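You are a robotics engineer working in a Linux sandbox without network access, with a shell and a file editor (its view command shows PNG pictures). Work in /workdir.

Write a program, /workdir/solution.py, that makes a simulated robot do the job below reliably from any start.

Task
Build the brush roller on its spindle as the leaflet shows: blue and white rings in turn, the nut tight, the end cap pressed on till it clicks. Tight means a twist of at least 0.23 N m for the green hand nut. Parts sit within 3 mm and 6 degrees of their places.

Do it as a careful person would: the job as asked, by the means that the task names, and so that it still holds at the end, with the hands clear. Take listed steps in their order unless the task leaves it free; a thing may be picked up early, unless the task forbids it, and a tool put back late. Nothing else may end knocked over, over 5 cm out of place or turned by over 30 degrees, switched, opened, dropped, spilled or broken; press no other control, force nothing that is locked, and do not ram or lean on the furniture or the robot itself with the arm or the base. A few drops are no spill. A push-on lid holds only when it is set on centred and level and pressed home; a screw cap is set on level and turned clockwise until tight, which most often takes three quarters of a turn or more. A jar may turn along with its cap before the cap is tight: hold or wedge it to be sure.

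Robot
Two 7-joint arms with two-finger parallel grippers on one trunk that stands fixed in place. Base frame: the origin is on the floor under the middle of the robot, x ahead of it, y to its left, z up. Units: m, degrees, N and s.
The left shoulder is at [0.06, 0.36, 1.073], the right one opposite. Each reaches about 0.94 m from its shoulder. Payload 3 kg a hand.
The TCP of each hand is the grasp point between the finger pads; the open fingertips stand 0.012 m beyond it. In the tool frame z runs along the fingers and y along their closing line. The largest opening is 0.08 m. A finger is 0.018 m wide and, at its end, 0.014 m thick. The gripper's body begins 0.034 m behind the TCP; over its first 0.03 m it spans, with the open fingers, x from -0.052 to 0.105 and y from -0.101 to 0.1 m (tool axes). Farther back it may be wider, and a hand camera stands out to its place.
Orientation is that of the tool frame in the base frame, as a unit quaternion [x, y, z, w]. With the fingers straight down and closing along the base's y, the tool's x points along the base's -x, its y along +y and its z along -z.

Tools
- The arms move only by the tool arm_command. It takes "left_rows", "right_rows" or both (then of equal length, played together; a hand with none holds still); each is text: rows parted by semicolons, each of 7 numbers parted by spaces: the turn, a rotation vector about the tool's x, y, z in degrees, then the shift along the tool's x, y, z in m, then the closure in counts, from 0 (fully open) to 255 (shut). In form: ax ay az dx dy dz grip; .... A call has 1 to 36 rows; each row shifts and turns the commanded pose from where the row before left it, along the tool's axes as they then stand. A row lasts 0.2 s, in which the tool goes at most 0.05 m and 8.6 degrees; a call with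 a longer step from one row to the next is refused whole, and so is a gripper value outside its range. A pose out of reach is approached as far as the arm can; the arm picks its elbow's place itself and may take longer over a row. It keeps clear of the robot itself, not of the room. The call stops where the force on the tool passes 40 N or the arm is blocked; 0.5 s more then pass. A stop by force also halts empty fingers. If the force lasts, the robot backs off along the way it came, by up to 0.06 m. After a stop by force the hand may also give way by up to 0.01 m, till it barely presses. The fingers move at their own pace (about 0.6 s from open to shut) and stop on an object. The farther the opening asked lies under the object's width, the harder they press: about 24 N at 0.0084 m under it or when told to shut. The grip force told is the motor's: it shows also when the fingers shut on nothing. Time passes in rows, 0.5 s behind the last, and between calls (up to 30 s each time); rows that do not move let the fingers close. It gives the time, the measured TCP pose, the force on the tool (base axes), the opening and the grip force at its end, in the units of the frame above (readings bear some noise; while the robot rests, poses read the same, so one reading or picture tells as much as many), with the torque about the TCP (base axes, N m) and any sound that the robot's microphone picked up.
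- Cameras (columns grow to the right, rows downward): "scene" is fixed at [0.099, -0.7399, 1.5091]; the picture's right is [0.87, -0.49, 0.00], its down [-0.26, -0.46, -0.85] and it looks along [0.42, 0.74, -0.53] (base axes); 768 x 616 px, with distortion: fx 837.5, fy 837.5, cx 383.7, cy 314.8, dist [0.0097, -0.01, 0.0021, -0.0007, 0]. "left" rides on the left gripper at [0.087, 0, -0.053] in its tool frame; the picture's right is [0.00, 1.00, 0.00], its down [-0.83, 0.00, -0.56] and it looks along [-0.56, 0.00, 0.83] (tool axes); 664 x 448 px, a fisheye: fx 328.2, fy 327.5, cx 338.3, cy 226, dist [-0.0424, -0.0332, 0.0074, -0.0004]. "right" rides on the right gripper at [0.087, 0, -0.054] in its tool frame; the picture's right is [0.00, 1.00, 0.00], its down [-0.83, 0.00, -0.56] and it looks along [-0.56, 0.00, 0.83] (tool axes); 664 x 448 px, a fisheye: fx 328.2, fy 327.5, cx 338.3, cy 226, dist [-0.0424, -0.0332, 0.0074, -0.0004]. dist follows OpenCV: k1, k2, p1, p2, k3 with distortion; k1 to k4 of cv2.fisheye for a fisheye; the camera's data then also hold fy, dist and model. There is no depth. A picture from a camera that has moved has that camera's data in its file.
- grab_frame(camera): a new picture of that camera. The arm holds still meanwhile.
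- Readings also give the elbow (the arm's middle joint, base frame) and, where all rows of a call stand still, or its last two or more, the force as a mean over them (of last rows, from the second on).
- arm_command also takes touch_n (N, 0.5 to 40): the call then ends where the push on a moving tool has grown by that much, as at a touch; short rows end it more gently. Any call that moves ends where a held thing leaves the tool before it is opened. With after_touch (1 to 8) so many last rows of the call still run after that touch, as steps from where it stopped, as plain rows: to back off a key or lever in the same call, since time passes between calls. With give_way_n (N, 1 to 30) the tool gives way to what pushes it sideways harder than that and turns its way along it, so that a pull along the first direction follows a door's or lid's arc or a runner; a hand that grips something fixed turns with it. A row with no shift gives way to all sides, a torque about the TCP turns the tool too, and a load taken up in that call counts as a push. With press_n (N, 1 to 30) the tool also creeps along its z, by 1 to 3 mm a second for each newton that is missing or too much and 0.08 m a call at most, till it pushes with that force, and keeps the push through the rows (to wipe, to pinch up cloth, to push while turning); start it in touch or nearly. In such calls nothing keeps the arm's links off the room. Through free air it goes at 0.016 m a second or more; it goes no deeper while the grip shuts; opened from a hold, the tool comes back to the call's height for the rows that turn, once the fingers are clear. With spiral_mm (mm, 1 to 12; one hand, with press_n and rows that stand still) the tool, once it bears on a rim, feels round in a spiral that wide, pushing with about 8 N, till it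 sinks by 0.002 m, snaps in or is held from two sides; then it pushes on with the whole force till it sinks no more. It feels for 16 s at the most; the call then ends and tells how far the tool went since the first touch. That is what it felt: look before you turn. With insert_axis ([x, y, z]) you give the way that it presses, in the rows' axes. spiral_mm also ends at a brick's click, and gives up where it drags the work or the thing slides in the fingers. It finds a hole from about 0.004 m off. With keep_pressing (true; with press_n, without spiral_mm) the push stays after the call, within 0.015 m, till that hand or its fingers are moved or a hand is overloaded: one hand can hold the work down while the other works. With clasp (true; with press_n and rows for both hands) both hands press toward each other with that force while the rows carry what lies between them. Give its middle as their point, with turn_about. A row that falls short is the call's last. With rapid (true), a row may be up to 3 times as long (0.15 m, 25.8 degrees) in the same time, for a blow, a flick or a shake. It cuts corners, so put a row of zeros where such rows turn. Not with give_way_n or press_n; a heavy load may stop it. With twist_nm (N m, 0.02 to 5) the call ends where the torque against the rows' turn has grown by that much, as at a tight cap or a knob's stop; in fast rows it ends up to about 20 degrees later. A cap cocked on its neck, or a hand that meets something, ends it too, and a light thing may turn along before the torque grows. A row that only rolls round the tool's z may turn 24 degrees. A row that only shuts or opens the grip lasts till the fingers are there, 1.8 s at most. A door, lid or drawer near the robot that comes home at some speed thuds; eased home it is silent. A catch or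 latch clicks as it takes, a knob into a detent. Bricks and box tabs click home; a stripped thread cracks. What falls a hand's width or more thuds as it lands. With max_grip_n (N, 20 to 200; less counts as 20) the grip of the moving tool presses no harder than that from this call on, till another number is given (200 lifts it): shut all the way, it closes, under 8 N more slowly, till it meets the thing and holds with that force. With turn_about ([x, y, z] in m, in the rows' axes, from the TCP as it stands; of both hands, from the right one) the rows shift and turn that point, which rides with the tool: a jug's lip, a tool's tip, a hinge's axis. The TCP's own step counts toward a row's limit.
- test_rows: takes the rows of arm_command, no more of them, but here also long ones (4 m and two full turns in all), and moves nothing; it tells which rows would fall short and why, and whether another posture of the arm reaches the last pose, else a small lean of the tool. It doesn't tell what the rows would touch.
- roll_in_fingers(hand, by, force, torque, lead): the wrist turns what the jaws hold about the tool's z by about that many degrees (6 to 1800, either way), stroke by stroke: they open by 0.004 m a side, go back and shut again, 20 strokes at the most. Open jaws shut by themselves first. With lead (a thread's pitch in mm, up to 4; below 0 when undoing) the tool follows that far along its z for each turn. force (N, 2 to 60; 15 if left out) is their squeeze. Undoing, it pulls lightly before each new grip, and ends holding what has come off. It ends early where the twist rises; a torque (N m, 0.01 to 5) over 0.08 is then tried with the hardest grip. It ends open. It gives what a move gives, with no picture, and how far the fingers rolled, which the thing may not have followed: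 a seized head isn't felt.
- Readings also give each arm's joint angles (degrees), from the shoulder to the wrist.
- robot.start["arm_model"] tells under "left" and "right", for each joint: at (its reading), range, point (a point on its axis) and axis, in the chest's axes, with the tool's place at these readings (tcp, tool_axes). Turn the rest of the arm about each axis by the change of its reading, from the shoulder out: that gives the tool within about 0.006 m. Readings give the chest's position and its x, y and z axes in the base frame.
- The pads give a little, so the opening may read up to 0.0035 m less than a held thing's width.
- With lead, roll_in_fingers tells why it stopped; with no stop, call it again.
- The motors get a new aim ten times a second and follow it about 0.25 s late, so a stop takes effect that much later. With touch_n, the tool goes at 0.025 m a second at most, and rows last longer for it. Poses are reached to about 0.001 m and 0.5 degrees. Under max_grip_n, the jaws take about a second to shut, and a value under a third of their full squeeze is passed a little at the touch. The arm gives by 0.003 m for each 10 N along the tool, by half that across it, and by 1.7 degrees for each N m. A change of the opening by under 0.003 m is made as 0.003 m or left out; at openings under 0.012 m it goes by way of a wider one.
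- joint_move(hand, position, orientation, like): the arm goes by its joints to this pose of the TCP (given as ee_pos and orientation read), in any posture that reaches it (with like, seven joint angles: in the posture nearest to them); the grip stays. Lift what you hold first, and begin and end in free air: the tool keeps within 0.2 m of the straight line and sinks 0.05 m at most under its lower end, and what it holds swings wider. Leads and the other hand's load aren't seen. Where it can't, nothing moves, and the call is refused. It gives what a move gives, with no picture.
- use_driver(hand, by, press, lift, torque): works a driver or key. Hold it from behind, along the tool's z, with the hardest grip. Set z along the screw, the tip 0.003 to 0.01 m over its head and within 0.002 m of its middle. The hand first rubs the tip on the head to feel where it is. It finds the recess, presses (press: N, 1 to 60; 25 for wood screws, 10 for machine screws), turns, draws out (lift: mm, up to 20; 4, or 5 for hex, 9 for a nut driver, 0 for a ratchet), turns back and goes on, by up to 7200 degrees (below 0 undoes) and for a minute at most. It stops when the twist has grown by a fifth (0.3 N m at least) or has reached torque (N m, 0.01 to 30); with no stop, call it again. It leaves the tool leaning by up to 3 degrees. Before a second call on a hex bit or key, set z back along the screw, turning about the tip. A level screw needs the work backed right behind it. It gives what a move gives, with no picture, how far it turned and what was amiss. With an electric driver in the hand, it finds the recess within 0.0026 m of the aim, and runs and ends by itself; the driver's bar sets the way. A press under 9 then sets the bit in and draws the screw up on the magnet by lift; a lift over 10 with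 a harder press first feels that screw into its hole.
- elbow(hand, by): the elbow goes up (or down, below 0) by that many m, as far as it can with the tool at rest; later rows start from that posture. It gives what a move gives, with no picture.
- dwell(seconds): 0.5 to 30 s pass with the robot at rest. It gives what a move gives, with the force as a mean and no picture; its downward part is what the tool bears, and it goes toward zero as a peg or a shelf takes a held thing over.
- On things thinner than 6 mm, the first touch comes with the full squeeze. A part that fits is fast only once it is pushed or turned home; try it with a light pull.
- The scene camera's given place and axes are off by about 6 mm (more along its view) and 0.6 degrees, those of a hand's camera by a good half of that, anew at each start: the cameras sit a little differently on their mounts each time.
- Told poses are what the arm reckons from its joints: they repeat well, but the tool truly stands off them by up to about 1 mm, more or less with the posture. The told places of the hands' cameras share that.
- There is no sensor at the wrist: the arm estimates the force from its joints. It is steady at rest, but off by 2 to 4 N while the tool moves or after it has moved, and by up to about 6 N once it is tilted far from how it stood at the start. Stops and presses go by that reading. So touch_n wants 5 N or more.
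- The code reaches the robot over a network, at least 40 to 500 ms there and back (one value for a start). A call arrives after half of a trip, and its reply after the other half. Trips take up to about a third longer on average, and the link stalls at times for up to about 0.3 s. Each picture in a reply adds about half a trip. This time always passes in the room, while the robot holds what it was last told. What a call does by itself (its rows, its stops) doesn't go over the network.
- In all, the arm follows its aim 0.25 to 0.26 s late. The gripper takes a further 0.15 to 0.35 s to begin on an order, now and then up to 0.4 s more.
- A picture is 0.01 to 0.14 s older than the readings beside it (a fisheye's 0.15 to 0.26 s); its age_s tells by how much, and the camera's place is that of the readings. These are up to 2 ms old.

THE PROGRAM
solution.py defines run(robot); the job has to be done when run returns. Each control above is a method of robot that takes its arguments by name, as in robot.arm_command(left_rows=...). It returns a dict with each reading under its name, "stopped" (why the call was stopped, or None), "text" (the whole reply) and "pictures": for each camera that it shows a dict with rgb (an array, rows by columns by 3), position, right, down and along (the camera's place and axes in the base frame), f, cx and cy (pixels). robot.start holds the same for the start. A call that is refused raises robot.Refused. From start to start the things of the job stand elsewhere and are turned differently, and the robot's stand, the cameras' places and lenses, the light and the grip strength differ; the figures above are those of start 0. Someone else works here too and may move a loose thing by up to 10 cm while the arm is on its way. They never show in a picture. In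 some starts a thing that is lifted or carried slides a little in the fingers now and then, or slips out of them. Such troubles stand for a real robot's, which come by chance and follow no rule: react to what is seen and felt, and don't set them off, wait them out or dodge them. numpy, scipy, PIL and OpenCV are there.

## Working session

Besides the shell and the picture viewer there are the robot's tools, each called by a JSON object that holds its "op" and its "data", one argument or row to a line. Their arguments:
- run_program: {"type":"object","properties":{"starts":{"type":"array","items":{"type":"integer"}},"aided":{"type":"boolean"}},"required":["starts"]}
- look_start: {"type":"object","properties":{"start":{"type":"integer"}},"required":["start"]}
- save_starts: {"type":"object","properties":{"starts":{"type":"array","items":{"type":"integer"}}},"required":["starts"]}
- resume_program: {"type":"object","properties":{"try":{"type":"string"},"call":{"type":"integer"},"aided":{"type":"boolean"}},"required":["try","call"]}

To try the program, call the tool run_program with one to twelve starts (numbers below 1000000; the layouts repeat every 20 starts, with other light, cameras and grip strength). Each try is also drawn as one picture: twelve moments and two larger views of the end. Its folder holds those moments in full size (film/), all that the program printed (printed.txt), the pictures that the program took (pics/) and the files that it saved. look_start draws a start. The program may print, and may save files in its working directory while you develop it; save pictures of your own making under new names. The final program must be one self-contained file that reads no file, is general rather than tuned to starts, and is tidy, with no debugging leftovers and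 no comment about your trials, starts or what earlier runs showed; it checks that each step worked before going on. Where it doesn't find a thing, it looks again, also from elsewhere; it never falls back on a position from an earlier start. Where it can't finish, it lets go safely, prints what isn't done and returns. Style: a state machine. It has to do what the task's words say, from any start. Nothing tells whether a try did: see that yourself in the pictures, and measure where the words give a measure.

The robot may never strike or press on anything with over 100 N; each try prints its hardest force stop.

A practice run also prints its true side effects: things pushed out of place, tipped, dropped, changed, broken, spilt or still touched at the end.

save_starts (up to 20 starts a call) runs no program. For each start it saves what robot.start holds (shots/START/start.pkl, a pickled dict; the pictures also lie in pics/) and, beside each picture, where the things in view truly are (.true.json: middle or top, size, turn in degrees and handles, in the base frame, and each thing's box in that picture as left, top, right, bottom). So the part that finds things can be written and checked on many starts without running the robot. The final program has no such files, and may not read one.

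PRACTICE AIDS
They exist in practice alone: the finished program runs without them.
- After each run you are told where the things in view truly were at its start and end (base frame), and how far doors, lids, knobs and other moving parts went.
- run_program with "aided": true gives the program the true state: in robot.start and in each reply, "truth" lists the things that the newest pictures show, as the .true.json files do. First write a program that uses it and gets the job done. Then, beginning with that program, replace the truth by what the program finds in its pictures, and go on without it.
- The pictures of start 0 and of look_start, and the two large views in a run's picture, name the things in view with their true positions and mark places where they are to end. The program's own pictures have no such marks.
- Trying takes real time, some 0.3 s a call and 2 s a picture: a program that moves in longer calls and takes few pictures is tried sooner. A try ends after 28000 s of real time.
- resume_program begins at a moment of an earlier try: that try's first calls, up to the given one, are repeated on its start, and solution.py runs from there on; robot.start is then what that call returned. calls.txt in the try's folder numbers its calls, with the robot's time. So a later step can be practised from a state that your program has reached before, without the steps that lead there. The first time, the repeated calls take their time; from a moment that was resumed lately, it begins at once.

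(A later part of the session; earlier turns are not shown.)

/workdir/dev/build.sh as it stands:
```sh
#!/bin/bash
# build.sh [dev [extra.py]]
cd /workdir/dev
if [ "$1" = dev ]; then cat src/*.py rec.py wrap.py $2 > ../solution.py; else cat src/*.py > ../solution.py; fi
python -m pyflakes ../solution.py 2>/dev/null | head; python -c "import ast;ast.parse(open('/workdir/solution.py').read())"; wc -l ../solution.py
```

{"op": "resume_program", "data": {
  "try": "020_start209",
  "call": 428,
  "aided": true
}}

```text
start 209: the program ran to its end; ended at 1366 s after 407 calls; force stops 0; side effects: none; picture: runs/025_start209/film.png
truly, at the start (base frame, m): yellow drive cog middle [0.678, 0.287, 0.756], turned 103.0 degrees; stiff blue brush ring middle [0.468, 0.196, 0.748], turned -121.0 degrees; orange spacer middle [0.611, 0.138, 0.756], turned -18.0 degrees; soft white brush ring middle [0.535, -0.053, 0.758], turned -84.0 degrees; orange spacer middle [0.59, 0.194, 0.756], turned 151.0 degrees; stiff blue brush ring middle [0.475, 0.299, 0.753], turned -46.0 degrees; orange spacer middle [0.545, -0.215, 0.756], turned 83.0 degrees; soft white brush ring middle [0.612, -0.18, 0.758], turned 127.0 degrees; orange spacer middle [0.729, -0.203, 0.756], turned -4.0 degrees; stiff blue brush ring middle [0.763, 0.228, 0.758], turned -24.0 degrees; black guard disc middle [0.64, -0.09, 0.754], turned -90.0 degrees; brass bush middle [0.694, 0.19, 0.756], turned 6.0 degrees; green hand nut middle [0.753, -0.087, 0.757], turned -176.0 degrees; red end cap middle [0.79, -0.131, 0.747], turned 66.0 degrees; spindle stand middle [0.64, 0.035, 0.861], turned -90.0 degrees; scrubber roller kit board middle [0.64, 0.035, 0.745], turned -90.0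 degrees
truly, at the end (base frame, m): yellow drive cog middle [0.635, 0.027, 0.792], turned 73.0 degrees; stiff blue brush ring middle [0.635, 0.027, 0.861], turned -168.0 degrees; orange spacer middle [0.635, 0.027, 0.847], turned -58.0 degrees; soft white brush ring middle [0.635, 0.026, 0.834], turned -108.0 degrees; orange spacer middle [0.635, 0.027, 0.903], turned 134.0 degrees; stiff blue brush ring middle [0.634, 0.027, 0.806], turned -108.0 degrees; orange spacer middle [0.635, 0.027, 0.875], turned 86.0 degrees; soft white brush ring middle [0.635, 0.027, 0.889], turned 134.0 degrees; orange spacer middle [0.635, 0.027, 0.82], turned -26.0 degrees; stiff blue brush ring middle [0.634, 0.027, 0.917], turned -47.0 degrees; black guard disc middle [0.634, 0.027, 0.929], turned -107.0 degrees; brass bush middle [0.635, 0.027, 0.943], turned -25.0 degrees; green hand nut middle [0.634, 0.027, 0.956], turned 147.0 degrees; red end cap middle [0.79, -0.131, 0.747], turned 66.0 degrees; spindle stand middle [0.634, 0.027, 0.861], turned -108.0 degrees; scrubber roller kit board middle [0.64, 0.035, 0.745], turned -90.0 degrees
[0.64, 0.035, 0.861] -93.0 tilt 0;
green han [0.64, 0.034, 0.956] 169.0 tilt 0; spindle s [0.64, 0.034, 0.861] -93.0 tilt 0;
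green han [0.64, 0.034, 0.956] 168.0 tilt 0; spindle s [0.64, 0.034, 0.861] -93.0 tilt 0;
green han [0.64, 0.034, 0.956] 167.0 tilt 0; spindle s [0.64, 0.034, 0.861] -93.0 tilt 0;
green han [0.64, 0.034, 0.956] 166.0 tilt 0; spindle s [0.64, 0.034, 0.861] -93.0 tilt 0;
green han [0.64, 0.035, 0.956] 165.0 tilt 0; spindle s [0.64, 0.035, 0.861] -94.0 tilt 0;
green han [0.639, 0.035, 0.956] 164.0 tilt 0; spindle s [0.639, 0.035, 0.861] -94.0 tilt 0;
green han [0.64, 0.035, 0.956] 163.0 tilt 0; spindle s [0.64, 0.035, 0.861] -95.0 tilt 0;
green han [0.64, 0.036, 0.956] 162.0 tilt 0; spindle s [0.64, 0.036, 0.861] -95.0 tilt 0;
green han [0.641, 0.035, 0.956] 160.0 tilt 0; spindle s [0.641, 0.035, 0.861] -96.0 tilt 0;
green han [0.643, 0.032, 0.956] 156.0 tilt 0; spindle s [0.643, 0.032, 0.861] -99.0 tilt 0;
green han [0.642, 0.03, 0.956] 154.0 tilt 0; spindle s [0.642, 0.03, 0.861] -101.0 tilt 0;
green han [0.634, 0.027, 0.956] 147.0 tilt 0; spindle s [0.634, 0.027, 0.861] -108.0 tilt 0;
1 -4 -3 -4 -6 -2 1 <0.0354> 10 8 4 2 20 23 22 20 48 42 53 37 | <0.0347> 34 30 28 26 23 8 14 -2 28 68 42 25 | <0.035> 33 28 14 22 21 -6 16 39 51 49 27 32 | <0.0354> 18 12 20 15 2 23 31 52 41 20 11 12 | -3 5 5 0 1 0 1 <0.0347> 13 36 52 35 34 9 23 12 9 -3 -7 25 | <0.0344> 37 34 34 22 26 24 17 10 -5 21 45 32 | <0.0347> 49 21 18 17 23 2 10 -9 31 37 41 34 | <0.035> 19 38 30 26 12 6 30 56 53 58 24 47 | 3 9 5 1 4 4 6 <0.0352> 31 22 21 57 56 51 43 33 35 28 26 16 | <0.0347> 6 54 65 69 50 51 52 22 37 17 6 22 | <0.0344> 46 65 41 48 33 33 21 10 0 0 36 58 | <0.0347> 35 30 45 51 23 33 9 1 48 59 46 25 | -6 -4 -1 4 1 -3 1 <0.0354> 24 -1 10 5 26 46 52 52 36 36 42 34 | <0.0352> 15 5 29 54 56 37 36 26 22 18 8 7 | <0.0347> -4 47 32 28 38 31 13 11 8 7 -9 46 | <0.0344> 58 53 44 31 27 23 25 0 6 13 52 60 | 0 2 1 7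 8 6 5 <0.0352> 38 43 36 23 12 34 48 47 37 22 28 30 | <0.0354> 22 11 3 21 54 44 41 40 34 41 25 22 | <0.035> 19 1 57 59 77 50 50 40 43 27 25 10 | <0.0346> 28 49 47 43 34 33 31 32 15 9 22 53 | 7 8 8 7 5 13 15 <0.035> 56 40 32 22 23 13 -2 38 44 44 42 34 | <0.0352> 29 18 27 3 2 33 62 50 53 47 34 22 | <0.0354> 33 27 28 13 8 55 50 56 50 43 42 40 | <0.0354> 29 18 1 16 26 44 45 37 12 30 39 35 | best [np.float64(0.48), np.float64(0.47250000000000003), np.float64(0.5466666666666666), np.float64(0.5058333333333334), np.float64(0.5591666666666666), np.float64(0.4366666666666667)]
```

```bash
cd /workdir && head -16 runs/025_start209/printed.txt | cut -c1-140; dev/build.sh && sed -n '/def wrench/,/return best/p' solution.py && tail -5 solution.py && grep -c "pickle\|truth\|ROLL=" solution.py; awk 'length($0)>120' solution.py | wc -l; cp solution.py dev/final_026.py
```

```text
green han [0.64, 0.035, 0.964] -136.0 tilt 0; spindle s [0.64, 0.035, 0.861] -90.0 tilt 0;
green han [0.64, 0.035, 0.956] -157.0 tilt 0; spindle s [0.64, 0.035, 0.861] -90.0 tilt 0;
green han [0.64, 0.035, 0.956] -174.0 tilt 0; spindle s [0.64, 0.035, 0.861] -90.0 tilt 0;
green han [0.64, 0.034, 0.956] -176.0 tilt 0; spindle s [0.64, 0.034, 0.861] -91.0 tilt 0;
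green han [0.64, 0.034, 0.956] -178.0 tilt 0; spindle s [0.64, 0.034, 0.861] -91.0 tilt 0;
green han [0.64, 0.034, 0.956] -179.0 tilt 0; spindle s [0.64, 0.034, 0.861] -91.0 tilt 0;
green han [0.64, 0.035, 0.956] 179.0 tilt 0; spindle s [0.64, 0.035, 0.861] -91.0 tilt 0;
green han [0.64, 0.034, 0.956] 177.0 tilt 0; spindle s [0.64, 0.034, 0.861] -91.0 tilt 0;
green han [0.64, 0.034, 0.956] 176.0 tilt 0; spindle s [0.64, 0.034, 0.861] -92.0 tilt 0;
green han [0.64, 0.034, 0.956] 175.0 tilt 0; spindle s [0.64, 0.034, 0.861] -92.0 tilt 0;
green han [0.64, 0.034, 0.956] 173.0 tilt 0; spindle s [0.64, 0.034, 0.861] -92.0 tilt 0;
green han [0.64, 0.035, 0.956] 172.0 tilt 0; spindle s [0.64, 0.035, 0.861] -92.0 tilt 0;
green han [0.64, 0.035, 0.956] 171.0 tilt 0; spindle s [0.64, 0.035, 0.861] -93.0 tilt 0;
green han [0.64, 0.035, 0.956] 170.0 tilt 0; spindle s [0.64, 0.035, 0.861] -93.0 tilt 0;
green han [0.64, 0.034, 0.956] 169.0 tilt 0; spindle s [0.64, 0.034, 0.861] -93.0 tilt 0;
green han [0.64, 0.034, 0.956] 168.0 tilt 0; spindle s [0.64, 0.034, 0.861] -93.0 tilt 0;
1829 ../solution.py
    def wrench(self):
        """Turns the seated nut on till it is well over tight, or as far as the grip allows; gives the twist reached.

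        The strokes are short, since fingers that slip for long work the nut sideways and tilt the stand.
        """
        hand, twists, best = self.hand, [0.0] * 3, 0.0
        hand.roll(-105 - hand.rolled())
        idle = np.mean([hand.roll(3, rest=3) for _ in range(6)])
        for _ in range(4):
            hand.jaws(0.0)
            for _ in range(12):
                if best < WELL_TIGHT and hand.spans("nut"):
                    twists.append(hand.roll(3, rest=3) - idle)
                    best = max(best, np.mean(twists[-4:]))
            hand.jaws(2 * SHAPES["nut"].radius + 0.016)
            if best >= WELL_TIGHT:
                break
        return best
            self.park(self.hand)


def run(robot):
    Job(robot).run()
0
0
```

{"op": "run_program", "data": {
  "starts": [210,211,212,213,214,215,216,217,218,219]
}}

```text
start 210: the program ran to its end; ended at 936 s after 468 calls; force stops 0; side effects: none; picture: runs/026_start210/film.png
truly, at the start (base frame, m): yellow drive cog middle [0.625, 0.294, 0.756], turned 18.0 degrees; stiff blue brush ring middle [0.568, 0.144, 0.748], turned 102.0 degrees; orange spacer middle [0.607, 0.221, 0.756], turned 76.0 degrees; soft white brush ring middle [0.633, -0.118, 0.758], turned 5.0 degrees; orange spacer middle [0.792, 0.294, 0.756], turned 124.0 degrees; stiff blue brush ring middle [0.792, 0.137, 0.758], turned -133.0 degrees; orange spacer middle [0.738, -0.197, 0.756], turned 79.0 degrees; soft white brush ring middle [0.643, -0.305, 0.758], turned 162.0 degrees; orange spacer middle [0.812, -0.239, 0.756], turned 137.0 degrees; stiff blue brush ring middle [0.683, 0.195, 0.758], turned 18.0 degrees; black guard disc middle [0.812, -0.166, 0.754], turned 178.0 degrees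; brass bush middle [0.719, 0.325, 0.751], turned -122.0 degrees; green hand nut middle [0.743, -0.301, 0.757], turned -28.0 degrees; red end cap middle [0.877, -0.225, 0.757], turned 145.0 degrees; spindle stand middle [0.74, -0.015, 0.861], turned -90.0 degrees; scrubber roller kit board middle [0.74, -0.015, 0.745], turned -90.0 degrees
truly, at the end (base frame, m): yellow drive cog middle [0.74, -0.015, 0.792], turned -150.0 degrees; stiff blue brush ring middle [0.74, -0.015, 0.806], turned -89.0 degrees; orange spacer middle [0.74, -0.016, 0.875], turned -150.0 degrees; soft white brush ring middle [0.741, -0.015, 0.889], turned 150.0 degrees; orange spacer middle [0.74, -0.015, 0.847], turned -36.0 degrees; stiff blue brush ring middle [0.74, -0.015, 0.917], turned 30.0 degrees; orange spacer middle [0.739, -0.015, 0.903], turned 99.0 degrees; soft white brush ring middle [0.74, -0.015, 0.834], turned 31.0 degrees; orange spacer middle [0.74, -0.015, 0.82], turned 117.0 degrees; stiff blue brush ring middle [0.74, -0.015, 0.861], turned -150.0 degrees; black guard disc middle [0.74, -0.015, 0.929], turned -30.0 degrees; brass bush middle [0.74, -0.015, 0.943], turned 161.0 degrees; green hand nut middle [0.74, -0.015, 0.956], turned -40.0 degrees; red end cap middle [0.74, -0.015, 0.972], turned 165.0 degrees
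Step 1: the yellow drive cog is on.
Step 2: the blue brush ring is on.
Step 3: the orange spacer is on.
Step 4: the white brush ring is on.
Step 5: the orange spacer is on.
Step 6: the blue brush ring is on.
The orange spacer slipped from the fingers.
Step 7: the orange spacer is on.
Step 8: the white brush ring is on.
Step 9: the orange spacer is on.
Step 10: the blue brush ring is on.
Step 11: the black guard disc is on.
Step 12: the brass bush is on.
The nut took a twist of 0.43 N m.
Step 13: the green hand nut is on.
The cap clicked.
Step 14: the red end cap is on.
The brush roller is built.

start 211: the program ran to its end; ended at 919 s after 489 calls; force stops 0; side effects: none; picture: runs/026_start211/film.png
truly, at the start (base frame, m): yellow drive cog middle [0.479, 0.348, 0.751], turned 1.0 degrees; stiff blue brush ring middle [0.683, 0.358, 0.758], turned 171.0 degrees; orange spacer middle [0.514, 0.281, 0.756], turned -44.0 degrees; soft white brush ring middle [0.687, -0.249, 0.758], turned -139.0 degrees; orange spacer middle [0.76, 0.135, 0.756], turned 68.0 degrees; stiff blue brush ring middle [0.758, 0.269, 0.758], turned 177.0 degrees; orange spacer middle [0.73, -0.139, 0.756], turned 70.0 degrees; soft white brush ring middle [0.568, -0.123, 0.758], turned 32.0 degrees; orange spacer middle [0.544, 0.0, 0.756], turned 31.0 degrees; stiff blue brush ring middle [0.676, 0.268, 0.758], turned -5.0 degrees; black guard disc middle [0.658, -0.104, 0.754], turned 16.0 degrees; brass bush middle [0.551, 0.166, 0.756], turned 53.0 degrees; green hand nut middle [0.76, 0.039, 0.757], turned 148.0 degrees; red end cap middle [0.789, -0.11, 0.747], turned 129.0 degrees; spindle stand middle [0.64, 0.035, 0.861], turned -90.0 degrees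; orange towel middle [0.842, -0.42, 0.763], its own corners [[0.818, -0.464, 0.743], [0.951, -0.535, 0.751], [0.955, -0.469, 0.765], [0.705, -0.408, 0.743]], 26% lying open
truly, at the end (base frame, m): yellow drive cog middle [0.639, 0.035, 0.792], turned -31.0 degrees; stiff blue brush ring middle [0.639, 0.034, 0.917], turned 150.0 degrees; orange spacer middle [0.64, 0.035, 0.903], turned -64.0 degrees; soft white brush ring middle [0.64, 0.035, 0.834], turned -91.0 degrees; orange spacer middle [0.64, 0.035, 0.82], turned 68.0 degrees; stiff blue brush ring middle [0.639, 0.035, 0.861], turned 150.0 degrees; orange spacer middle [0.639, 0.035, 0.875], turned 73.0 degrees; soft white brush ring middle [0.639, 0.035, 0.889], turned 30.0 degrees; orange spacer middle [0.64, 0.035, 0.847], turned 50.0 degrees; stiff blue brush ring middle [0.64, 0.035, 0.806], turned -29.0 degrees; black guard disc middle [0.64, 0.035, 0.929], turned 29.0 degrees; brass bush middle [0.64, 0.035, 0.943], turned 52.0 degrees; green hand nut middle [0.64, 0.035, 0.956], turned -10.0 degrees; red end cap middle [0.64, 0.035, 0.972], turned 67.0 degrees
Step 1: the yellow drive cog is on.
Step 2: the blue brush ring is on.
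Step 3: the orange spacer is on.
Step 4: the white brush ring is on.
Step 5: the orange spacer is on.
Step 6: the blue brush ring is on.
Step 7: the orange spacer is on.
Step 8: the white brush ring is on.
Step 9: the orange spacer is on.
Step 10: the blue brush ring is on.
Step 11: the black guard disc is on.
Step 12: the brass bush is on.
The nut took a twist of 0.36 N m.
Step 13: the green hand nut is on.
The cap clicked.
Step 14: the red end cap is on.
The brush roller is built.

start 212: the program ran to its end; ended at 807 s after 456 calls; force stops 0; side effects: none; picture: runs/026_start212/film.png
truly, at the start (base frame, m): yellow drive cog middle [0.658, 0.086, 0.756], turned 163.0 degrees; stiff blue brush ring middle [0.48, 0.148, 0.754], turned -163.0 degrees; orange spacer middle [0.57, 0.206, 0.756], turned 77.0 degrees; soft white brush ring middle [0.585, -0.182, 0.758], turned 119.0 degrees; orange spacer middle [0.625, 0.27, 0.754], turned -8.0 degrees; stiff blue brush ring middle [0.764, 0.024, 0.758], turned 102.0 degrees; orange spacer middle [0.756, -0.323, 0.756], turned 174.0 degrees; soft white brush ring middle [0.552, -0.275, 0.758], turned -90.0 degrees; orange spacer middle [0.624, -0.34, 0.756], turned 11.0 degrees; stiff blue brush ring middle [0.722, 0.189, 0.758], turned -121.0 degrees; black guard disc middle [0.683, -0.253, 0.754], turned -87.0 degrees; brass bush middle [0.474, 0.026, 0.746], turned 174.0 degrees; green hand nut middle [0.722, -0.162, 0.757], turned 170.0 degrees; red end cap middle [0.773, -0.258, 0.757], turned -80.0 degrees; spindle stand middle [0.64, -0.065, 0.861], turned -90.0 degrees; scrubber roller kit board middle [0.64, -0.065, 0.745], turned -90.0 degrees
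truly, at the end (base frame, m): yellow drive cog middle [0.64, -0.065, 0.792], turned 150.0 degrees; stiff blue brush ring middle [0.64, -0.065, 0.861], turned -150.0 degrees; orange spacer middle [0.641, -0.065, 0.875], turned 55.0 degrees; soft white brush ring middle [0.641, -0.065, 0.834], turned 151.0 degrees; stiff blue brush ring middle [0.641, -0.065, 0.806], turned 30.0 degrees; orange spacer middle [0.641, -0.066, 0.847], turned 153.0 degrees; soft white brush ring middle [0.641, -0.066, 0.889], turned -90.0 degrees; orange spacer middle [0.64, -0.066, 0.903], turned 30.0 degrees; stiff blue brush ring middle [0.64, -0.066, 0.917], turned -150.0 degrees; black guard disc middle [0.641, -0.065, 0.929], turned -91.0 degrees; brass bush middle [0.641, -0.065, 0.943], turned 155.0 degrees; green hand nut middle [0.641, -0.065, 0.956], turned 150.0 degrees; red end cap middle [0.641, -0.065, 0.973], turned -62.0 degrees
Step 1: the yellow drive cog is on.
Step 2: the blue brush ring is on.
Step 3: the orange spacer is on.
Step 4: the white brush ring is on.
Step 5: the orange spacer is on.
Step 6: the blue brush ring is on.
Step 7: the orange spacer is on.
Step 8: the white brush ring is on.
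Step 9: the orange spacer is on.
Step 10: the blue brush ring is on.
Step 11: the black guard disc is on.
Step 12: the brass bush is on.
The nut took a twist of 0.41 N m.
Step 13: the green hand nut is on.
The cap clicked.
Step 14: the red end cap is on.
The brush roller is built.

start 213: the program ran to its end; ended at 1043 s after 487 calls; force stops 0; side effects: none; picture: runs/026_start213/film.png
truly, at the start (base frame, m): yellow drive cog middle [0.737, 0.282, 0.756], turned 4.0 degrees; stiff blue brush ring middle [0.465, 0.24, 0.748], turned 162.0 degrees; orange spacer middle [0.66, 0.364, 0.756], turned -105.0 degrees; soft white brush ring middle [0.62, -0.253, 0.758], turned 176.0 degrees; orange spacer middle [0.471, 0.337, 0.746], turned -179.0 degrees; stiff blue brush ring middle [0.522, 0.102, 0.758], turned 173.0 degrees; orange spacer middle [0.678, -0.256, 0.756], turned 178.0 degrees; soft white brush ring middle [0.575, -0.166, 0.758], turned 21.0 degrees; orange spacer middle [0.743, -0.163, 0.756], turned 36.0 degrees; stiff blue brush ring middle [0.658, 0.262, 0.758], turned -73.0 degrees; black guard disc middle [0.567, -0.078, 0.754], turned 71.0 degrees; brass bush middle [0.751, 0.205, 0.756], turned -50.0 degrees; green hand nut middle [0.648, -0.164, 0.757], turned 21.0 degrees; red end cap middle [0.736, -0.046, 0.757], turned 130.0 degrees; spindle stand middle [0.64, 0.035, 0.861], turned -90.0 degrees; scrubber roller kit board middle [0.64, 0.035, 0.745], turned -90.0 degrees
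truly, at the end (base frame, m): yellow drive cog middle [0.64, 0.035, 0.792], turned -30.0 degrees; stiff blue brush ring middle [0.64, 0.035, 0.806], turned 148.0 degrees; orange spacer middle [0.641, 0.035, 0.82], turned -126.0 degrees; soft white brush ring middle [0.64, 0.035, 0.889], turned -150.0 degrees; orange spacer middle [0.64, 0.035, 0.903], turned 167.0 degrees; stiff blue brush ring middle [0.64, 0.035, 0.861], turned 149.0 degrees; orange spacer middle [0.64, 0.036, 0.847], turned -141.0 degrees; soft white brush ring middle [0.64, 0.035, 0.834], turned 30.0 degrees; orange spacer middle [0.64, 0.035, 0.875], turned 55.0 degrees; stiff blue brush ring middle [0.64, 0.035, 0.917], turned -91.0 degrees; black guard disc middle [0.64, 0.035, 0.929], turned 88.0 degrees; brass bush middle [0.64, 0.035, 0.943], turned -73.0 degrees; green hand nut middle [0.64, 0.035, 0.956], turned -2.0 degrees; red end cap middle [0.64, 0.035, 0.972], turned 167.0 degrees
Step 1: the yellow drive cog is on.
Step 2: the blue brush ring is on.
Step 3: the orange spacer is on.
Step 4: the white brush ring is on.
Step 5: the orange spacer is on.
Step 6: the blue brush ring is on.
Step 7: the orange spacer is on.
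Step 8: the white brush ring is on.
Step 9: the orange spacer is on.
Step 10: the blue brush ring is on.
Step 11: the black guard disc is on.
Step 12: the brass bush is on.
The nut took a twist of 0.40 N m.
Step 13: the green hand nut is on.
The cap clicked.
Step 14: the red end cap is on.
The brush roller is built.

start 214: the program ran to its end; ended at 953 s after 461 calls; force stops 0; side effects: none; picture: runs/026_start214/film.png
truly, at the start (base frame, m): yellow drive cog middle [0.552, 0.06, 0.756], turned -90.0 degrees; stiff blue brush ring middle [0.483, 0.204, 0.754], turned -53.0 degrees; orange spacer middle [0.736, 0.173, 0.756], turned 19.0 degrees; soft white brush ring middle [0.535, -0.196, 0.758], turned -66.0 degrees; orange spacer middle [0.72, 0.125, 0.756], turned 78.0 degrees; stiff blue brush ring middle [0.648, 0.119, 0.758], turned 91.0 degrees; orange spacer middle [0.617, -0.264, 0.756], turned 106.0 degrees; soft white brush ring middle [0.543, -0.32, 0.758], turned -19.0 degrees; orange spacer middle [0.62, -0.158, 0.756], turned 50.0 degrees; stiff blue brush ring middle [0.588, 0.254, 0.758], turned 173.0 degrees; black guard disc middle [0.744, -0.283, 0.754], turned -87.0 degrees; brass bush middle [0.472, 0.123, 0.746], turned -170.0 degrees; green hand nut middle [0.756, -0.165, 0.757], turned -178.0 degrees; red end cap middle [0.689, -0.299, 0.757], turned 86.0 degrees; spindle stand middle [0.64, -0.065, 0.861], turned -90.0 degrees; scrubber roller kit board middle [0.64, -0.065, 0.745], turned -90.0 degrees
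truly, at the end (base frame, m): yellow drive cog middle [0.64, -0.065, 0.792], turned -90.0 degrees; stiff blue brush ring middle [0.64, -0.064, 0.861], turned -90.0 degrees; orange spacer middle [0.64, -0.064, 0.847], turned -2.0 degrees; soft white brush ring middle [0.64, -0.065, 0.889], turned -31.0 degrees; orange spacer middle [0.639, -0.064, 0.82], turned 19.0 degrees; stiff blue brush ring middle [0.64, -0.064, 0.806], turned 90.0 degrees; orange spacer middle [0.64, -0.064, 0.903], turned 125.0 degrees; soft white brush ring middle [0.64, -0.064, 0.834], turned 30.0 degrees; orange spacer middle [0.64, -0.066, 0.875], turned 30.0 degrees; stiff blue brush ring middle [0.64, -0.065, 0.917], turned 149.0 degrees; black guard disc middle [0.64, -0.064, 0.929], turned -91.0 degrees; brass bush middle [0.64, -0.065, 0.943], turned -167.0 degrees; green hand nut middle [0.64, -0.065, 0.956], turned 167.0 degrees; red end cap middle [0.64, -0.065, 0.972], turned 107.0 degrees
Step 1: the yellow drive cog is on.
Step 2: the blue brush ring is on.
Step 3: the orange spacer is on.
Step 4: the white brush ring is on.
Step 5: the orange spacer is on.
Step 6: the blue brush ring is on.
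Step 7: the orange spacer is on.
Step 8: the white brush ring is on.
Step 9: the orange spacer is on.
Step 10: the blue brush ring is on.
Step 11: the black guard disc is on.
Step 12: the brass bush is on.
The nut took a twist of 0.44 N m.
Step 13: the green hand nut is on.
The cap clicked.
Step 14: the red end cap is on.
The brush roller is built.

start 215: the program ran to its end; ended at 883 s after 424 calls; force stops 0; side effects: none; picture: runs/026_start215/film.png
truly, at the start (base frame, m): yellow drive cog middle [0.555, 0.147, 0.756], turned 11.0 degrees; stiff blue brush ring middle [0.552, 0.245, 0.758], turned -90.0 degrees; orange spacer middle [0.478, 0.214, 0.746], turned 173.0 degrees; soft white brush ring middle [0.551, -0.078, 0.758], turned -27.0 degrees; orange spacer middle [0.49, 0.153, 0.752], turned -107.0 degrees; stiff blue brush ring middle [0.731, 0.226, 0.758], turned 81.0 degrees; orange spacer middle [0.552, -0.255, 0.756], turned -90.0 degrees; soft white brush ring middle [0.552, -0.175, 0.758], turned -90.0 degrees; orange spacer middle [0.705, -0.224, 0.756], turned -77.0 degrees; stiff blue brush ring middle [0.711, 0.325, 0.758], turned -41.0 degrees; black guard disc middle [0.658, -0.115, 0.754], turned 154.0 degrees; brass bush middle [0.66, 0.171, 0.756], turned 118.0 degrees; green hand nut middle [0.761, -0.174, 0.757], turned -137.0 degrees; red end cap middle [0.63, -0.24, 0.757], turned -42.0 degrees; spindle stand middle [0.64, 0.035, 0.861], turned -90.0 degrees; scrubber roller kit board middle [0.64, 0.035, 0.745], turned -90.0 degrees
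truly, at the end (base frame, m): yellow drive cog middle [0.64, 0.035, 0.792], turned 30.0 degrees; stiff blue brush ring middle [0.64, 0.034, 0.806], turned -90.0 degrees; orange spacer middle [0.64, 0.034, 0.875], turned 149.0 degrees; soft white brush ring middle [0.64, 0.034, 0.889], turned -31.0 degrees; orange spacer middle [0.64, 0.035, 0.82], turned -108.0 degrees; stiff blue brush ring middle [0.641, 0.035, 0.917], turned 90.0 degrees; orange spacer middle [0.64, 0.035, 0.903], turned -71.0 degrees; soft white brush ring middle [0.641, 0.035, 0.834], turned -90.0 degrees; orange spacer middle [0.64, 0.034, 0.847], turned -17.0 degrees; stiff blue brush ring middle [0.64, 0.034, 0.861], turned -91.0 degrees; black guard disc middle [0.64, 0.035, 0.929], turned 149.0 degrees; brass bush middle [0.64, 0.035, 0.943], turned 137.0 degrees; green hand nut middle [0.64, 0.035, 0.956], turned -155.0 degrees; red end cap middle [0.64, 0.035, 0.972], turned -23.0 degrees
Step 1: the yellow drive cog is on.
Step 2: the blue brush ring is on.
Step 3: the orange spacer is on.
Step 4: the white brush ring is on.
Step 5: the orange spacer is on.
Step 6: the blue brush ring is on.
Step 7: the orange spacer is on.
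Step 8: the white brush ring is on.
Step 9: the orange spacer is on.
Step 10: the blue brush ring is on.
Step 11: the black guard disc is on.
Step 12: the brass bush is on.
The nut took a twist of 0.48 N m.
Step 13: the green hand nut is on.
The cap clicked.
Step 14: the red end cap is on.
The brush roller is built.

start 216: the program ran to its end; ended at 803 s after 435 calls; force stops 0; side effects: none; picture: runs/026_start216/film.png
truly, at the start (base frame, m): yellow drive cog middle [0.626, 0.357, 0.756], turned -95.0 degrees; stiff blue brush ring middle [0.522, 0.317, 0.753], turned -28.0 degrees; orange spacer middle [0.661, 0.273, 0.756], turned 63.0 degrees; soft white brush ring middle [0.649, -0.04, 0.758], turned 33.0 degrees; orange spacer middle [0.772, 0.367, 0.756], turned 141.0 degrees; stiff blue brush ring middle [0.744, 0.252, 0.758], turned 57.0 degrees; orange spacer middle [0.595, 0.087, 0.756], turned -19.0 degrees; soft white brush ring middle [0.652, -0.134, 0.758], turned -5.0 degrees; orange spacer middle [0.816, 0.012, 0.756], turned 48.0 degrees; stiff blue brush ring middle [0.536, 0.409, 0.755], turned -16.0 degrees; black guard disc middle [0.736, -0.059, 0.754], turned 169.0 degrees; brass bush middle [0.785, 0.173, 0.756], turned -109.0 degrees; green hand nut middle [0.76, -0.158, 0.757], turned -93.0 degrees; red end cap middle [0.8, -0.107, 0.757], turned -114.0 degrees; spindle stand middle [0.69, 0.085, 0.861], turned -90.0 degrees; scrubber roller kit board middle [0.69, 0.085, 0.745], turned -90.0 degrees
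truly, at the end (base frame, m): yellow drive cog middle [0.69, 0.084, 0.792], turned -91.0 degrees; stiff blue brush ring middle [0.691, 0.084, 0.806], turned -31.0 degrees; orange spacer middle [0.691, 0.084, 0.875], turned 42.0 degrees; soft white brush ring middle [0.691, 0.084, 0.834], turned -151.0 degrees; orange spacer middle [0.691, 0.084, 0.903], turned 120.0 degrees; stiff blue brush ring middle [0.691, 0.085, 0.917], turned 29.0 degrees; orange spacer middle [0.691, 0.084, 0.847], turned 99.0 degrees; soft white brush ring middle [0.691, 0.084, 0.889], turned 149.0 degrees; orange spacer middle [0.689, 0.084, 0.82], turned 34.0 degrees; stiff blue brush ring middle [0.691, 0.085, 0.861], turned -29.0 degrees; black guard disc middle [0.691, 0.085, 0.929], turned -31.0 degrees; brass bush middle [0.691, 0.084, 0.943], turned 130.0 degrees; green hand nut middle [0.691, 0.084, 0.956], turned 8.0 degrees; red end cap middle [0.691, 0.084, 0.972], turned 26.0 degrees
Step 1: the yellow drive cog is on.
Step 2: the blue brush ring is on.
Step 3: the orange spacer is on.
Step 4: the white brush ring is on.
Step 5: the orange spacer is on.
Step 6: the blue brush ring is on.
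Step 7: the orange spacer is on.
Step 8: the white brush ring is on.
Step 9: the orange spacer is on.
Step 10: the blue brush ring is on.
Step 11: the black guard disc is on.
Step 12: the brass bush is on.
The nut took a twist of 0.45 N m.
Step 13: the green hand nut is on.
The cap clicked.
Step 14: the red end cap is on.
The brush roller is built.

start 217: the program ran to its end; ended at 825 s after 446 calls; force stops 0; side effects: none; picture: runs/026_start217/film.png
truly, at the start (base frame, m): yellow drive cog middle [0.555, 0.179, 0.756], turned -155.0 degrees; stiff blue brush ring middle [0.642, 0.334, 0.758], turned -26.0 degrees; orange spacer middle [0.713, 0.316, 0.756], turned 70.0 degrees; soft white brush ring middle [0.584, 0.076, 0.758], turned -171.0 degrees; orange spacer middle [0.724, 0.385, 0.756], turned -96.0 degrees; stiff blue brush ring middle [0.803, 0.156, 0.758], turned -94.0 degrees; orange spacer middle [0.789, -0.151, 0.756], turned -169.0 degrees; soft white brush ring middle [0.628, -0.147, 0.758], turned 2.0 degrees; orange spacer middle [0.732, -0.194, 0.756], turned -42.0 degrees; stiff blue brush ring middle [0.801, 0.307, 0.758], turned 95.0 degrees; black guard disc middle [0.674, -0.047, 0.754], turned -91.0 degrees; brass bush middle [0.739, 0.26, 0.756], turned -58.0 degrees; green hand nut middle [0.706, -0.115, 0.757], turned -1.0 degrees; red end cap middle [0.793, 0.039, 0.757], turned 136.0 degrees; spindle stand middle [0.69, 0.085, 0.861], turned -90.0 degrees; scrubber roller kit board middle [0.69, 0.085, 0.745], turned -90.0 degrees
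truly, at the end (base frame, m): yellow drive cog middle [0.689, 0.085, 0.792], turned -150.0 degrees; stiff blue brush ring middle [0.69, 0.086, 0.917], turned -31.0 degrees; orange spacer middle [0.69, 0.085, 0.847], turned 50.0 degrees; soft white brush ring middle [0.69, 0.085, 0.889], turned -30.0 degrees; orange spacer middle [0.69, 0.085, 0.903], turned -111.0 degrees; stiff blue brush ring middle [0.69, 0.085, 0.806], turned -90.0 degrees; orange spacer middle [0.69, 0.085, 0.875], turned -30.0 degrees; soft white brush ring middle [0.69, 0.085, 0.834], turned 150.0 degrees; orange spacer middle [0.69, 0.085, 0.82], turned 140.0 degrees; stiff blue brush ring middle [0.69, 0.085, 0.861], turned 90.0 degrees; black guard disc middle [0.69, 0.085, 0.929], turned 30.0 degrees; brass bush middle [0.69, 0.085, 0.943], turned -78.0 degrees; green hand nut middle [0.69, 0.085, 0.956], turned 108.0 degrees; red end cap middle [0.69, 0.086, 0.973], turned 146.0 degrees
Step 1: the yellow drive cog is on.
Step 2: the blue brush ring is on.
Step 3: the orange spacer is on.
Step 4: the white brush ring is on.
Step 5: the orange spacer is on.
Step 6: the blue brush ring is on.
Step 7: the orange spacer is on.
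Step 8: the white brush ring is on.
Step 9: the orange spacer is on.
Step 10: the blue brush ring is on.
Step 11: the black guard disc is on.
Step 12: the brass bush is on.
The nut took a twist of 0.42 N m.
Step 13: the green hand nut is on.
The cap clicked.
Step 14: the red end cap is on.
The brush roller is built.

start 218: the program ran to its end; ended at 794 s after 434 calls; force stops 0; side effects: none; picture: runs/026_start218/film.png
truly, at the start (base frame, m): yellow drive cog middle [0.747, 0.089, 0.756], turned 109.0 degrees; stiff blue brush ring middle [0.641, 0.297, 0.758], turned 86.0 degrees; orange spacer middle [0.677, 0.172, 0.756], turned 16.0 degrees; soft white brush ring middle [0.573, -0.163, 0.758], turned -77.0 degrees; orange spacer middle [0.621, 0.171, 0.756], turned 113.0 degrees; stiff blue brush ring middle [0.748, 0.196, 0.758], turned 0.0 degrees; orange spacer middle [0.777, -0.225, 0.756], turned -31.0 degrees; soft white brush ring middle [0.7, -0.238, 0.758], turned -49.0 degrees; orange spacer middle [0.586, -0.287, 0.756], turned -134.0 degrees; stiff blue brush ring middle [0.475, 0.285, 0.753], turned -19.0 degrees; black guard disc middle [0.658, -0.135, 0.754], turned 60.0 degrees; brass bush middle [0.681, 0.235, 0.756], turned -42.0 degrees; green hand nut middle [0.754, -0.085, 0.757], turned 108.0 degrees; red end cap middle [0.536, -0.076, 0.757], turned -172.0 degrees; spindle stand middle [0.64, -0.015, 0.861], turned -90.0 degrees; scrubber roller kit board middle [0.64, -0.015, 0.745], turned -90.0 degrees
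truly, at the end (base frame, m): yellow drive cog middle [0.641, -0.015, 0.792], turned 89.0 degrees; stiff blue brush ring middle [0.64, -0.016, 0.917], turned 89.0 degrees; orange spacer middle [0.641, -0.016, 0.82], turned -5.0 degrees; soft white brush ring middle [0.641, -0.016, 0.834], turned -91.0 degrees; orange spacer middle [0.64, -0.016, 0.875], turned 92.0 degrees; stiff blue brush ring middle [0.64, -0.016, 0.861], turned -31.0 degrees; orange spacer middle [0.64, -0.016, 0.903], turned -13.0 degrees; soft white brush ring middle [0.64, -0.016, 0.889], turned -31.0 degrees; orange spacer middle [0.641, -0.015, 0.847], turned -108.0 degrees; stiff blue brush ring middle [0.641, -0.016, 0.806], turned -31.0 degrees; black guard disc middle [0.64, -0.015, 0.929], turned 29.0 degrees; brass bush middle [0.641, -0.015, 0.943], turned -63.0 degrees; green hand nut middle [0.641, -0.016, 0.956], turned 132.0 degrees; red end cap middle [0.64, -0.016, 0.973], turned -174.0 degrees
Step 1: the yellow drive cog is on.
Step 2: the blue brush ring is on.
Step 3: the orange spacer is on.
Step 4: the white brush ring is on.
Step 5: the orange spacer is on.
Step 6: the blue brush ring is on.
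Step 7: the orange spacer is on.
Step 8: the white brush ring is on.
Step 9: the orange spacer is on.
Step 10: the blue brush ring is on.
Step 11: the black guard disc is on.
Step 12: the brass bush is on.
The nut took a twist of 0.42 N m.
Step 13: the green hand nut is on.
The cap clicked.
Step 14: the red end cap is on.
The brush roller is built.

start 219: the program ran to its end; ended at 911 s after 449 calls; force stops 1, the hardest at 40 N; side effects: none; picture: runs/026_start219/film.png
truly, at the start (base frame, m): yellow drive cog middle [0.776, 0.335, 0.756], turned -53.0 degrees; stiff blue brush ring middle [0.54, 0.409, 0.756], turned -143.0 degrees; orange spacer middle [0.527, 0.251, 0.746], turned -29.0 degrees; soft white brush ring middle [0.602, -0.04, 0.758], turned -90.0 degrees; orange spacer middle [0.821, 0.157, 0.756], turned -18.0 degrees; stiff blue brush ring middle [0.682, 0.413, 0.758], turned -30.0 degrees; orange spacer middle [0.787, -0.081, 0.756], turned 153.0 degrees; soft white brush ring middle [0.582, -0.124, 0.758], turned -172.0 degrees; orange spacer middle [0.721, -0.164, 0.756], turned 85.0 degrees; stiff blue brush ring middle [0.676, 0.322, 0.758], turned -136.0 degrees; black guard disc middle [0.718, -0.089, 0.754], turned 160.0 degrees; brass bush middle [0.808, 0.269, 0.756], turned -93.0 degrees; green hand nut middle [0.822, 0.019, 0.757], turned -72.0 degrees; red end cap middle [0.846, -0.037, 0.747], turned 132.0 degrees; spindle stand middle [0.69, 0.085, 0.861], turned -90.0 degrees; orange towel middle [0.892, -0.369, 0.763], its own corners [[0.868, -0.413, 0.743], [1.001, -0.484, 0.751], [1.005, -0.419, 0.765], [0.755, -0.358, 0.743]], 26% lying open
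truly, at the end (base frame, m): yellow drive cog middle [0.691, 0.085, 0.792], turned -93.0 degrees; stiff blue brush ring middle [0.691, 0.085, 0.861], turned -152.0 degrees; orange spacer middle [0.691, 0.085, 0.875], turned -50.0 degrees; soft white brush ring middle [0.691, 0.085, 0.889], turned 88.0 degrees; orange spacer middle [0.691, 0.085, 0.82], turned -42.0 degrees; stiff blue brush ring middle [0.69, 0.085, 0.806], turned -92.0 degrees; orange spacer middle [0.691, 0.084, 0.903], turned -76.0 degrees; soft white brush ring middle [0.691, 0.085, 0.834], turned -32.0 degrees; orange spacer middle [0.691, 0.086, 0.847], turned -152.0 degrees; stiff blue brush ring middle [0.691, 0.085, 0.917], turned -152.0 degrees; black guard disc middle [0.691, 0.085, 0.929], turned -32.0 degrees; brass bush middle [0.691, 0.085, 0.943], turned -115.0 degrees; green hand nut middle [0.69, 0.085, 0.956], turned -14.0 degrees; red end cap middle [0.69, 0.085, 0.972], turned 114.0 degrees
Step 1: the yellow drive cog is on.
Step 2: the blue brush ring is on.
Step 3: the orange spacer is on.
Step 4: the white brush ring is on.
Step 5: the orange spacer is on.
Step 6: the blue brush ring is on.
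Step 7: the orange spacer is on.
Step 8: the white brush ring is on.
Step 9: the orange spacer is on.
Step 10: the blue brush ring is on.
Step 11: the black guard disc is on.
Step 12: the brass bush is on.
The nut took a twist of 0.42 N m.
Step 13: the green hand nut is on.
The cap clicked.
Step 14: the red end cap is on.
The brush roller is built.
```

```bash
cd /workdir; ls runs/026_start212/film runs/026_start219/film; awk '{printf "%s:%s:%s ", $1,$2,substr($4,1,5)} END {print ""}' runs/026_start219/calls.txt; grep -i -c "stop" runs/026_start219/calls.txt; ls runs/026_start212/pics | tail -4
```

```text
runs/026_start212/film:
00_0s.png
01_25s.png
02_73s.png
03_96s.png
04_120s.png
05_156s.png
06_220s.png
07_275s.png
08_351s.png
09_436s.png
10_690s.png
11_807s.png

runs/026_start219/film:
00_0s.png
01_26s.png
02_80s.png
03_109s.png
04_156s.png
05_194s.png
06_270s.png
07_336s.png
08_466s.png
09_576s.png
10_851s.png
11_911s.png
1:1.5:joint 2:2.5:arm_c 3:4.4:joint 4:5.4:joint 5:8.2:arm_c 6:8.5:grab_ 7:12.0:arm_c 8:12.3:grab_ 9:15.8:arm_c 10:16.1:grab_ 11:19.6:arm_c 12:19.9:grab_ 13:23.4:arm_c 14:23.6:grab_ 15:26.2:arm_c 16:26.4:grab_ 17:29.9:joint 18:30.9:joint 19:33.6:arm_c 20:33.9:grab_ 21:37.3:arm_c 22:37.5:grab_ 23:41.0:arm_c 24:41.3:grab_ 25:44.8:arm_c 26:45.1:grab_ 27:48.6:arm_c 28:48.9:grab_ 29:51.6:arm_c 30:51.9:grab_ 31:67.7:joint 32:70.8:joint 33:72.2:arm_c 34:72.5:grab_ 35:75.1:arm_c 36:75.4:grab_ 37:77.2:arm_c 38:77.5:grab_ 39:80.3:arm_c 40:82.2:arm_c 41:84.7:arm_c 42:87.3:joint 43:89.8:arm_c 44:90.1:grab_ 45:91.9:arm_c 46:92.2:grab_ 47:94.0:arm_c 48:95.0:arm_c 49:96.0:arm_c 50:98.7:arm_c 51:103.3:arm_c 52:104.7:arm_c 53:106.1:arm_c 54:107.3:arm_c 55:108.8:joint 56:110.2:arm_c 57:110.4:grab_ 58:113.9:joint 59:115.5:arm_c 60:115.8:grab_ 61:118.4:arm_c 62:118.7:grab_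 63:120.5:arm_c 64:120.7:grab_ 65:123.7:arm_c 66:125.5:arm_c 67:128.2:arm_c 68:130.1:joint 69:131.8:arm_c 70:132.1:grab_ 71:133.8:arm_c 72:134.1:grab_ 73:135.7:arm_c 74:136.6:arm_c 75:137.6:arm_c 76:140.4:arm_c 77:141.6:arm_c 78:143.0:arm_c 79:144.7:arm_c 80:146.2:joint 81:147.6:arm_c 82:147.9:grab_ 83:151.2:joint 84:152.6:arm_c 85:152.9:grab_ 86:155.5:arm_c 87:155.8:grab_ 88:157.7:arm_c 89:158.0:grab_ 90:160.9:arm_c 91:162.6:arm_c 92:165.2:arm_c 93:167.3:joint 94:168.9:arm_c 95:169.2:grab_ 96:170.9:arm_c 97:171.2:grab_ 98:172.7:arm_c 99:173.6:arm_c 100:174.6:arm_c 101:177.4:arm_c 102:178.6:arm_c 103:179.9:arm_c 104:181.1:arm_c 105:182.5:joint 106:183.9:arm_c 107:184.2:grab_ 108:188.2:joint 109:191.4:joint 110:193.6:arm_c 111:193.8:grab_ 112:196.4:arm_c 113:196.7:grab_ 114:198.5:arm_c 115:198.7:grab_ 116:201.3:arm_c 117:203.1:arm_c 118:205.7:arm_c 119:209.7:joint 120:211.5:arm_c 121:211.7:grab_ 122:213.7:arm_c 123:213.9:grab_ 124:215.5:arm_c 125:216.4:arm_c 126:217.4:arm_c 127:220.2:arm_c 128:221.4:arm_c 129:222.8:arm_c 130:224.0:arm_c 131:228.0:joint 132:229.4:arm_c 133:229.6:grab_ 134:232.3:joint 135:233.7:arm_c 136:234.0:grab_ 137:236.5:arm_c 138:236.8:grab_ 139:238.6:arm_c 140:238.9:grab_ 141:241.9:arm_c 142:243.8:arm_c 143:246.3:arm_c 144:249.7:joint 145:251.5:arm_c 146:251.8:grab_ 147:253.7:arm_c 148:253.9:grab_ 149:255.4:arm_c 150:256.4:arm_c 151:257.4:arm_c 152:260.2:arm_c 153:261.6:arm_c 154:263.0:arm_c 155:264.6:arm_c 156:268.6:joint 157:269.9:arm_c 158:270.2:grab_ 159:273.8:joint 160:276.9:joint 161:278.8:arm_c 162:279.1:grab_ 163:281.7:arm_c 164:282.0:grab_ 165:283.8:arm_c 166:284.1:grab_ 167:286.7:arm_c 168:288.6:arm_c 169:291.9:arm_c 170:295.5:joint 171:297.3:arm_c 172:297.6:grab_ 173:299.3:arm_c 174:299.6:grab_ 175:301.2:arm_c 176:302.2:arm_c 177:303.2:arm_c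 178:305.9:arm_c 179:307.3:arm_c 180:308.7:arm_c 181:310.4:arm_c 182:312.0:joint 183:313.4:arm_c 184:313.7:grab_ 185:316.6:joint 186:318.0:arm_c 187:318.2:grab_ 188:320.8:arm_c 189:321.1:grab_ 190:322.9:arm_c 191:323.1:grab_ 192:325.9:arm_c 193:328.0:arm_c 194:330.6:arm_c 195:332.6:joint 196:334.4:arm_c 197:334.6:grab_ 198:336.4:arm_c 199:336.6:grab_ 200:338.3:arm_c 201:339.3:arm_c 202:340.3:arm_c 203:343.0:arm_c 204:344.4:arm_c 205:345.8:arm_c 206:347.5:arm_c 207:349.8:joint 208:351.2:arm_c 209:351.5:grab_ 210:354.3:joint 211:357.4:joint 212:358.8:arm_c 213:359.1:grab_ 214:361.7:arm_c 215:362.0:grab_ 216:363.7:arm_c 217:364.0:grab_ 218:366.6:arm_c 219:368.4:arm_c 220:371.0:arm_c 221:376.0:joint 222:377.6:arm_c 223:377.8:grab_ 224:379.6:arm_c 225:379.8:grab_ 226:381.4:arm_c 227:382.3:arm_c 228:383.3:arm_c 229:386.1:arm_c 230:387.4:arm_c 231:388.8:arm_c 232:390.5:arm_c 233:395.6:joint 234:397.0:arm_c 235:397.2:grab_ 236:400.1:joint 237:401.5:arm_c 238:401.7:grab_ 239:404.3:arm_c 240:404.6:grab_ 241:406.4:arm_c 242:406.7:grab_ 243:409.6:arm_c 244:411.5:arm_c 245:414.2:arm_c 246:418.2:joint 247:420.0:arm_c 248:420.2:grab_ 249:422.2:arm_c 250:422.4:grab_ 251:423.9:arm_c 252:425.1:arm_c 253:426.0:arm_c 254:428.8:arm_c 255:430.2:arm_c 256:431.7:arm_c 257:432.9:arm_c 258:436.9:joint 259:438.2:arm_c 260:438.5:grab_ 261:441.8:joint 262:444.1:joint 263:445.5:arm_c 264:445.7:grab_ 265:448.3:arm_c 266:448.6:grab_ 267:450.4:arm_c 268:450.6:grab_ 269:453.4:arm_c 270:455.3:arm_c 271:458.8:arm_c 272:460.6:joint 273:462.4:arm_c 274:462.7:grab_ 275:464.4:arm_c 276:464.7:grab_ 277:466.2:arm_c 278:467.2:arm_c 279:468.3:arm_c 280:471.1:arm_c 281:472.4:arm_c 282:473.8:arm_c 283:475.5:arm_c 284:477.8:joint 285:479.1:arm_c 286:479.4:grab_ 287:482.2:joint 288:485.1:joint 289:486.5:arm_c 290:486.8:grab_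 291:489.4:arm_c 292:489.6:grab_ 293:491.4:arm_c 294:491.7:grab_ 295:494.2:arm_c 296:496.1:arm_c 297:498.7:arm_c 298:503.3:joint 299:504.9:arm_c 300:505.2:grab_ 301:506.9:arm_c 302:507.2:grab_ 303:508.7:arm_c 304:509.7:arm_c 305:510.6:arm_c 306:513.4:arm_c 307:514.8:arm_c 308:516.2:arm_c 309:517.9:arm_c 310:522.5:joint 311:523.9:arm_c 312:524.1:grab_ 313:527.4:joint 314:531.5:joint 315:532.9:arm_c 316:533.2:grab_ 317:535.8:arm_c 318:536.1:grab_ 319:537.8:arm_c 320:538.1:grab_ 321:540.8:arm_c 322:542.2:arm_c 323:544.8:arm_c 324:546.8:joint 325:548.6:arm_c 326:548.9:grab_ 327:551.4:arm_c 328:551.7:grab_ 329:553.3:arm_c 330:554.3:arm_c 331:555.2:arm_c 332:557.4:arm_c 333:558.6:arm_c 334:560.0:arm_c 335:561.6:arm_c 336:563.2:joint 337:564.6:arm_c 338:564.9:grab_ 339:568.3:joint 340:572.2:joint 341:573.6:arm_c 342:573.9:grab_ 343:576.5:arm_c 344:576.7:grab_ 345:578.5:arm_c 346:578.8:grab_ 347:581.7:arm_c 348:583.6:arm_c 349:586.2:arm_c 350:594.5:arm_c 351:596.2:arm_c 352:597.7:joint 353:599.3:arm_c 354:599.6:grab_ 355:601.7:arm_c 356:602.0:grab_ 357:603.7:arm_c 358:604.7:arm_c 359:605.7:arm_c 360:607.2:arm_c 361:608.6:arm_c 362:610.0:arm_c 363:611.7:arm_c 364:615.0:joint 365:616.4:arm_c 366:616.7:grab_ 367:621.4:joint 368:623.0:arm_c 369:623.3:grab_ 370:625.1:arm_c 371:625.4:grab_ 372:626.7:arm_c 373:627.8:arm_c 374:629.7:arm_c 375:698.4:roll_ 376:763.9:roll_ 377:790.8:roll_ 378:793.4:arm_c 379:794.9:arm_c 380:796.5:arm_c 381:798.1:arm_c 382:799.7:arm_c 383:801.2:arm_c 384:802.8:arm_c 385:804.7:arm_c 386:806.3:arm_c 387:807.9:arm_c 388:809.4:arm_c 389:811.0:arm_c 390:812.6:arm_c 391:814.2:arm_c 392:815.7:arm_c 393:817.3:arm_c 394:818.9:arm_c 395:820.5:arm_c 396:822.0:arm_c 397:823.6:arm_c 398:824.8:arm_c 399:827.0:arm_c 400:828.6:arm_c 401:830.2:arm_c 402:831.8:arm_c 403:833.4:arm_c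 404:834.9:arm_c 405:836.5:arm_c 406:837.7:arm_c 407:838.7:arm_c 408:840.1:arm_c 409:841.8:arm_c 410:844.7:joint 411:846.1:arm_c 412:846.4:grab_ 413:851.4:joint 414:853.3:arm_c 415:853.6:grab_ 416:856.2:arm_c 417:856.4:grab_ 418:858.2:arm_c 419:858.5:grab_ 420:861.3:arm_c 421:862.7:arm_c 422:865.4:arm_c 423:867.8:joint 424:869.5:arm_c 425:869.8:grab_ 426:871.8:arm_c 427:872.0:grab_ 428:873.5:arm_c 429:874.5:arm_c 430:875.5:arm_c 431:876.9:arm_c 432:878.2:arm_c 433:879.4:arm_c 434:881.1:arm_c 435:884.8:joint 436:886.1:arm_c 437:886.4:grab_ 438:891.1:joint 439:893.0:arm_c 440:894.2:arm_c 441:896.5:arm_c 442:899.3:arm_c 443:900.3:arm_c 444:901.9:arm_c 445:906.3:joint 446:907.7:arm_c 447:908.0:grab_ 448:911.0:joint 
0
493_right.json
493_right.png
503_right.json
503_right.png
```

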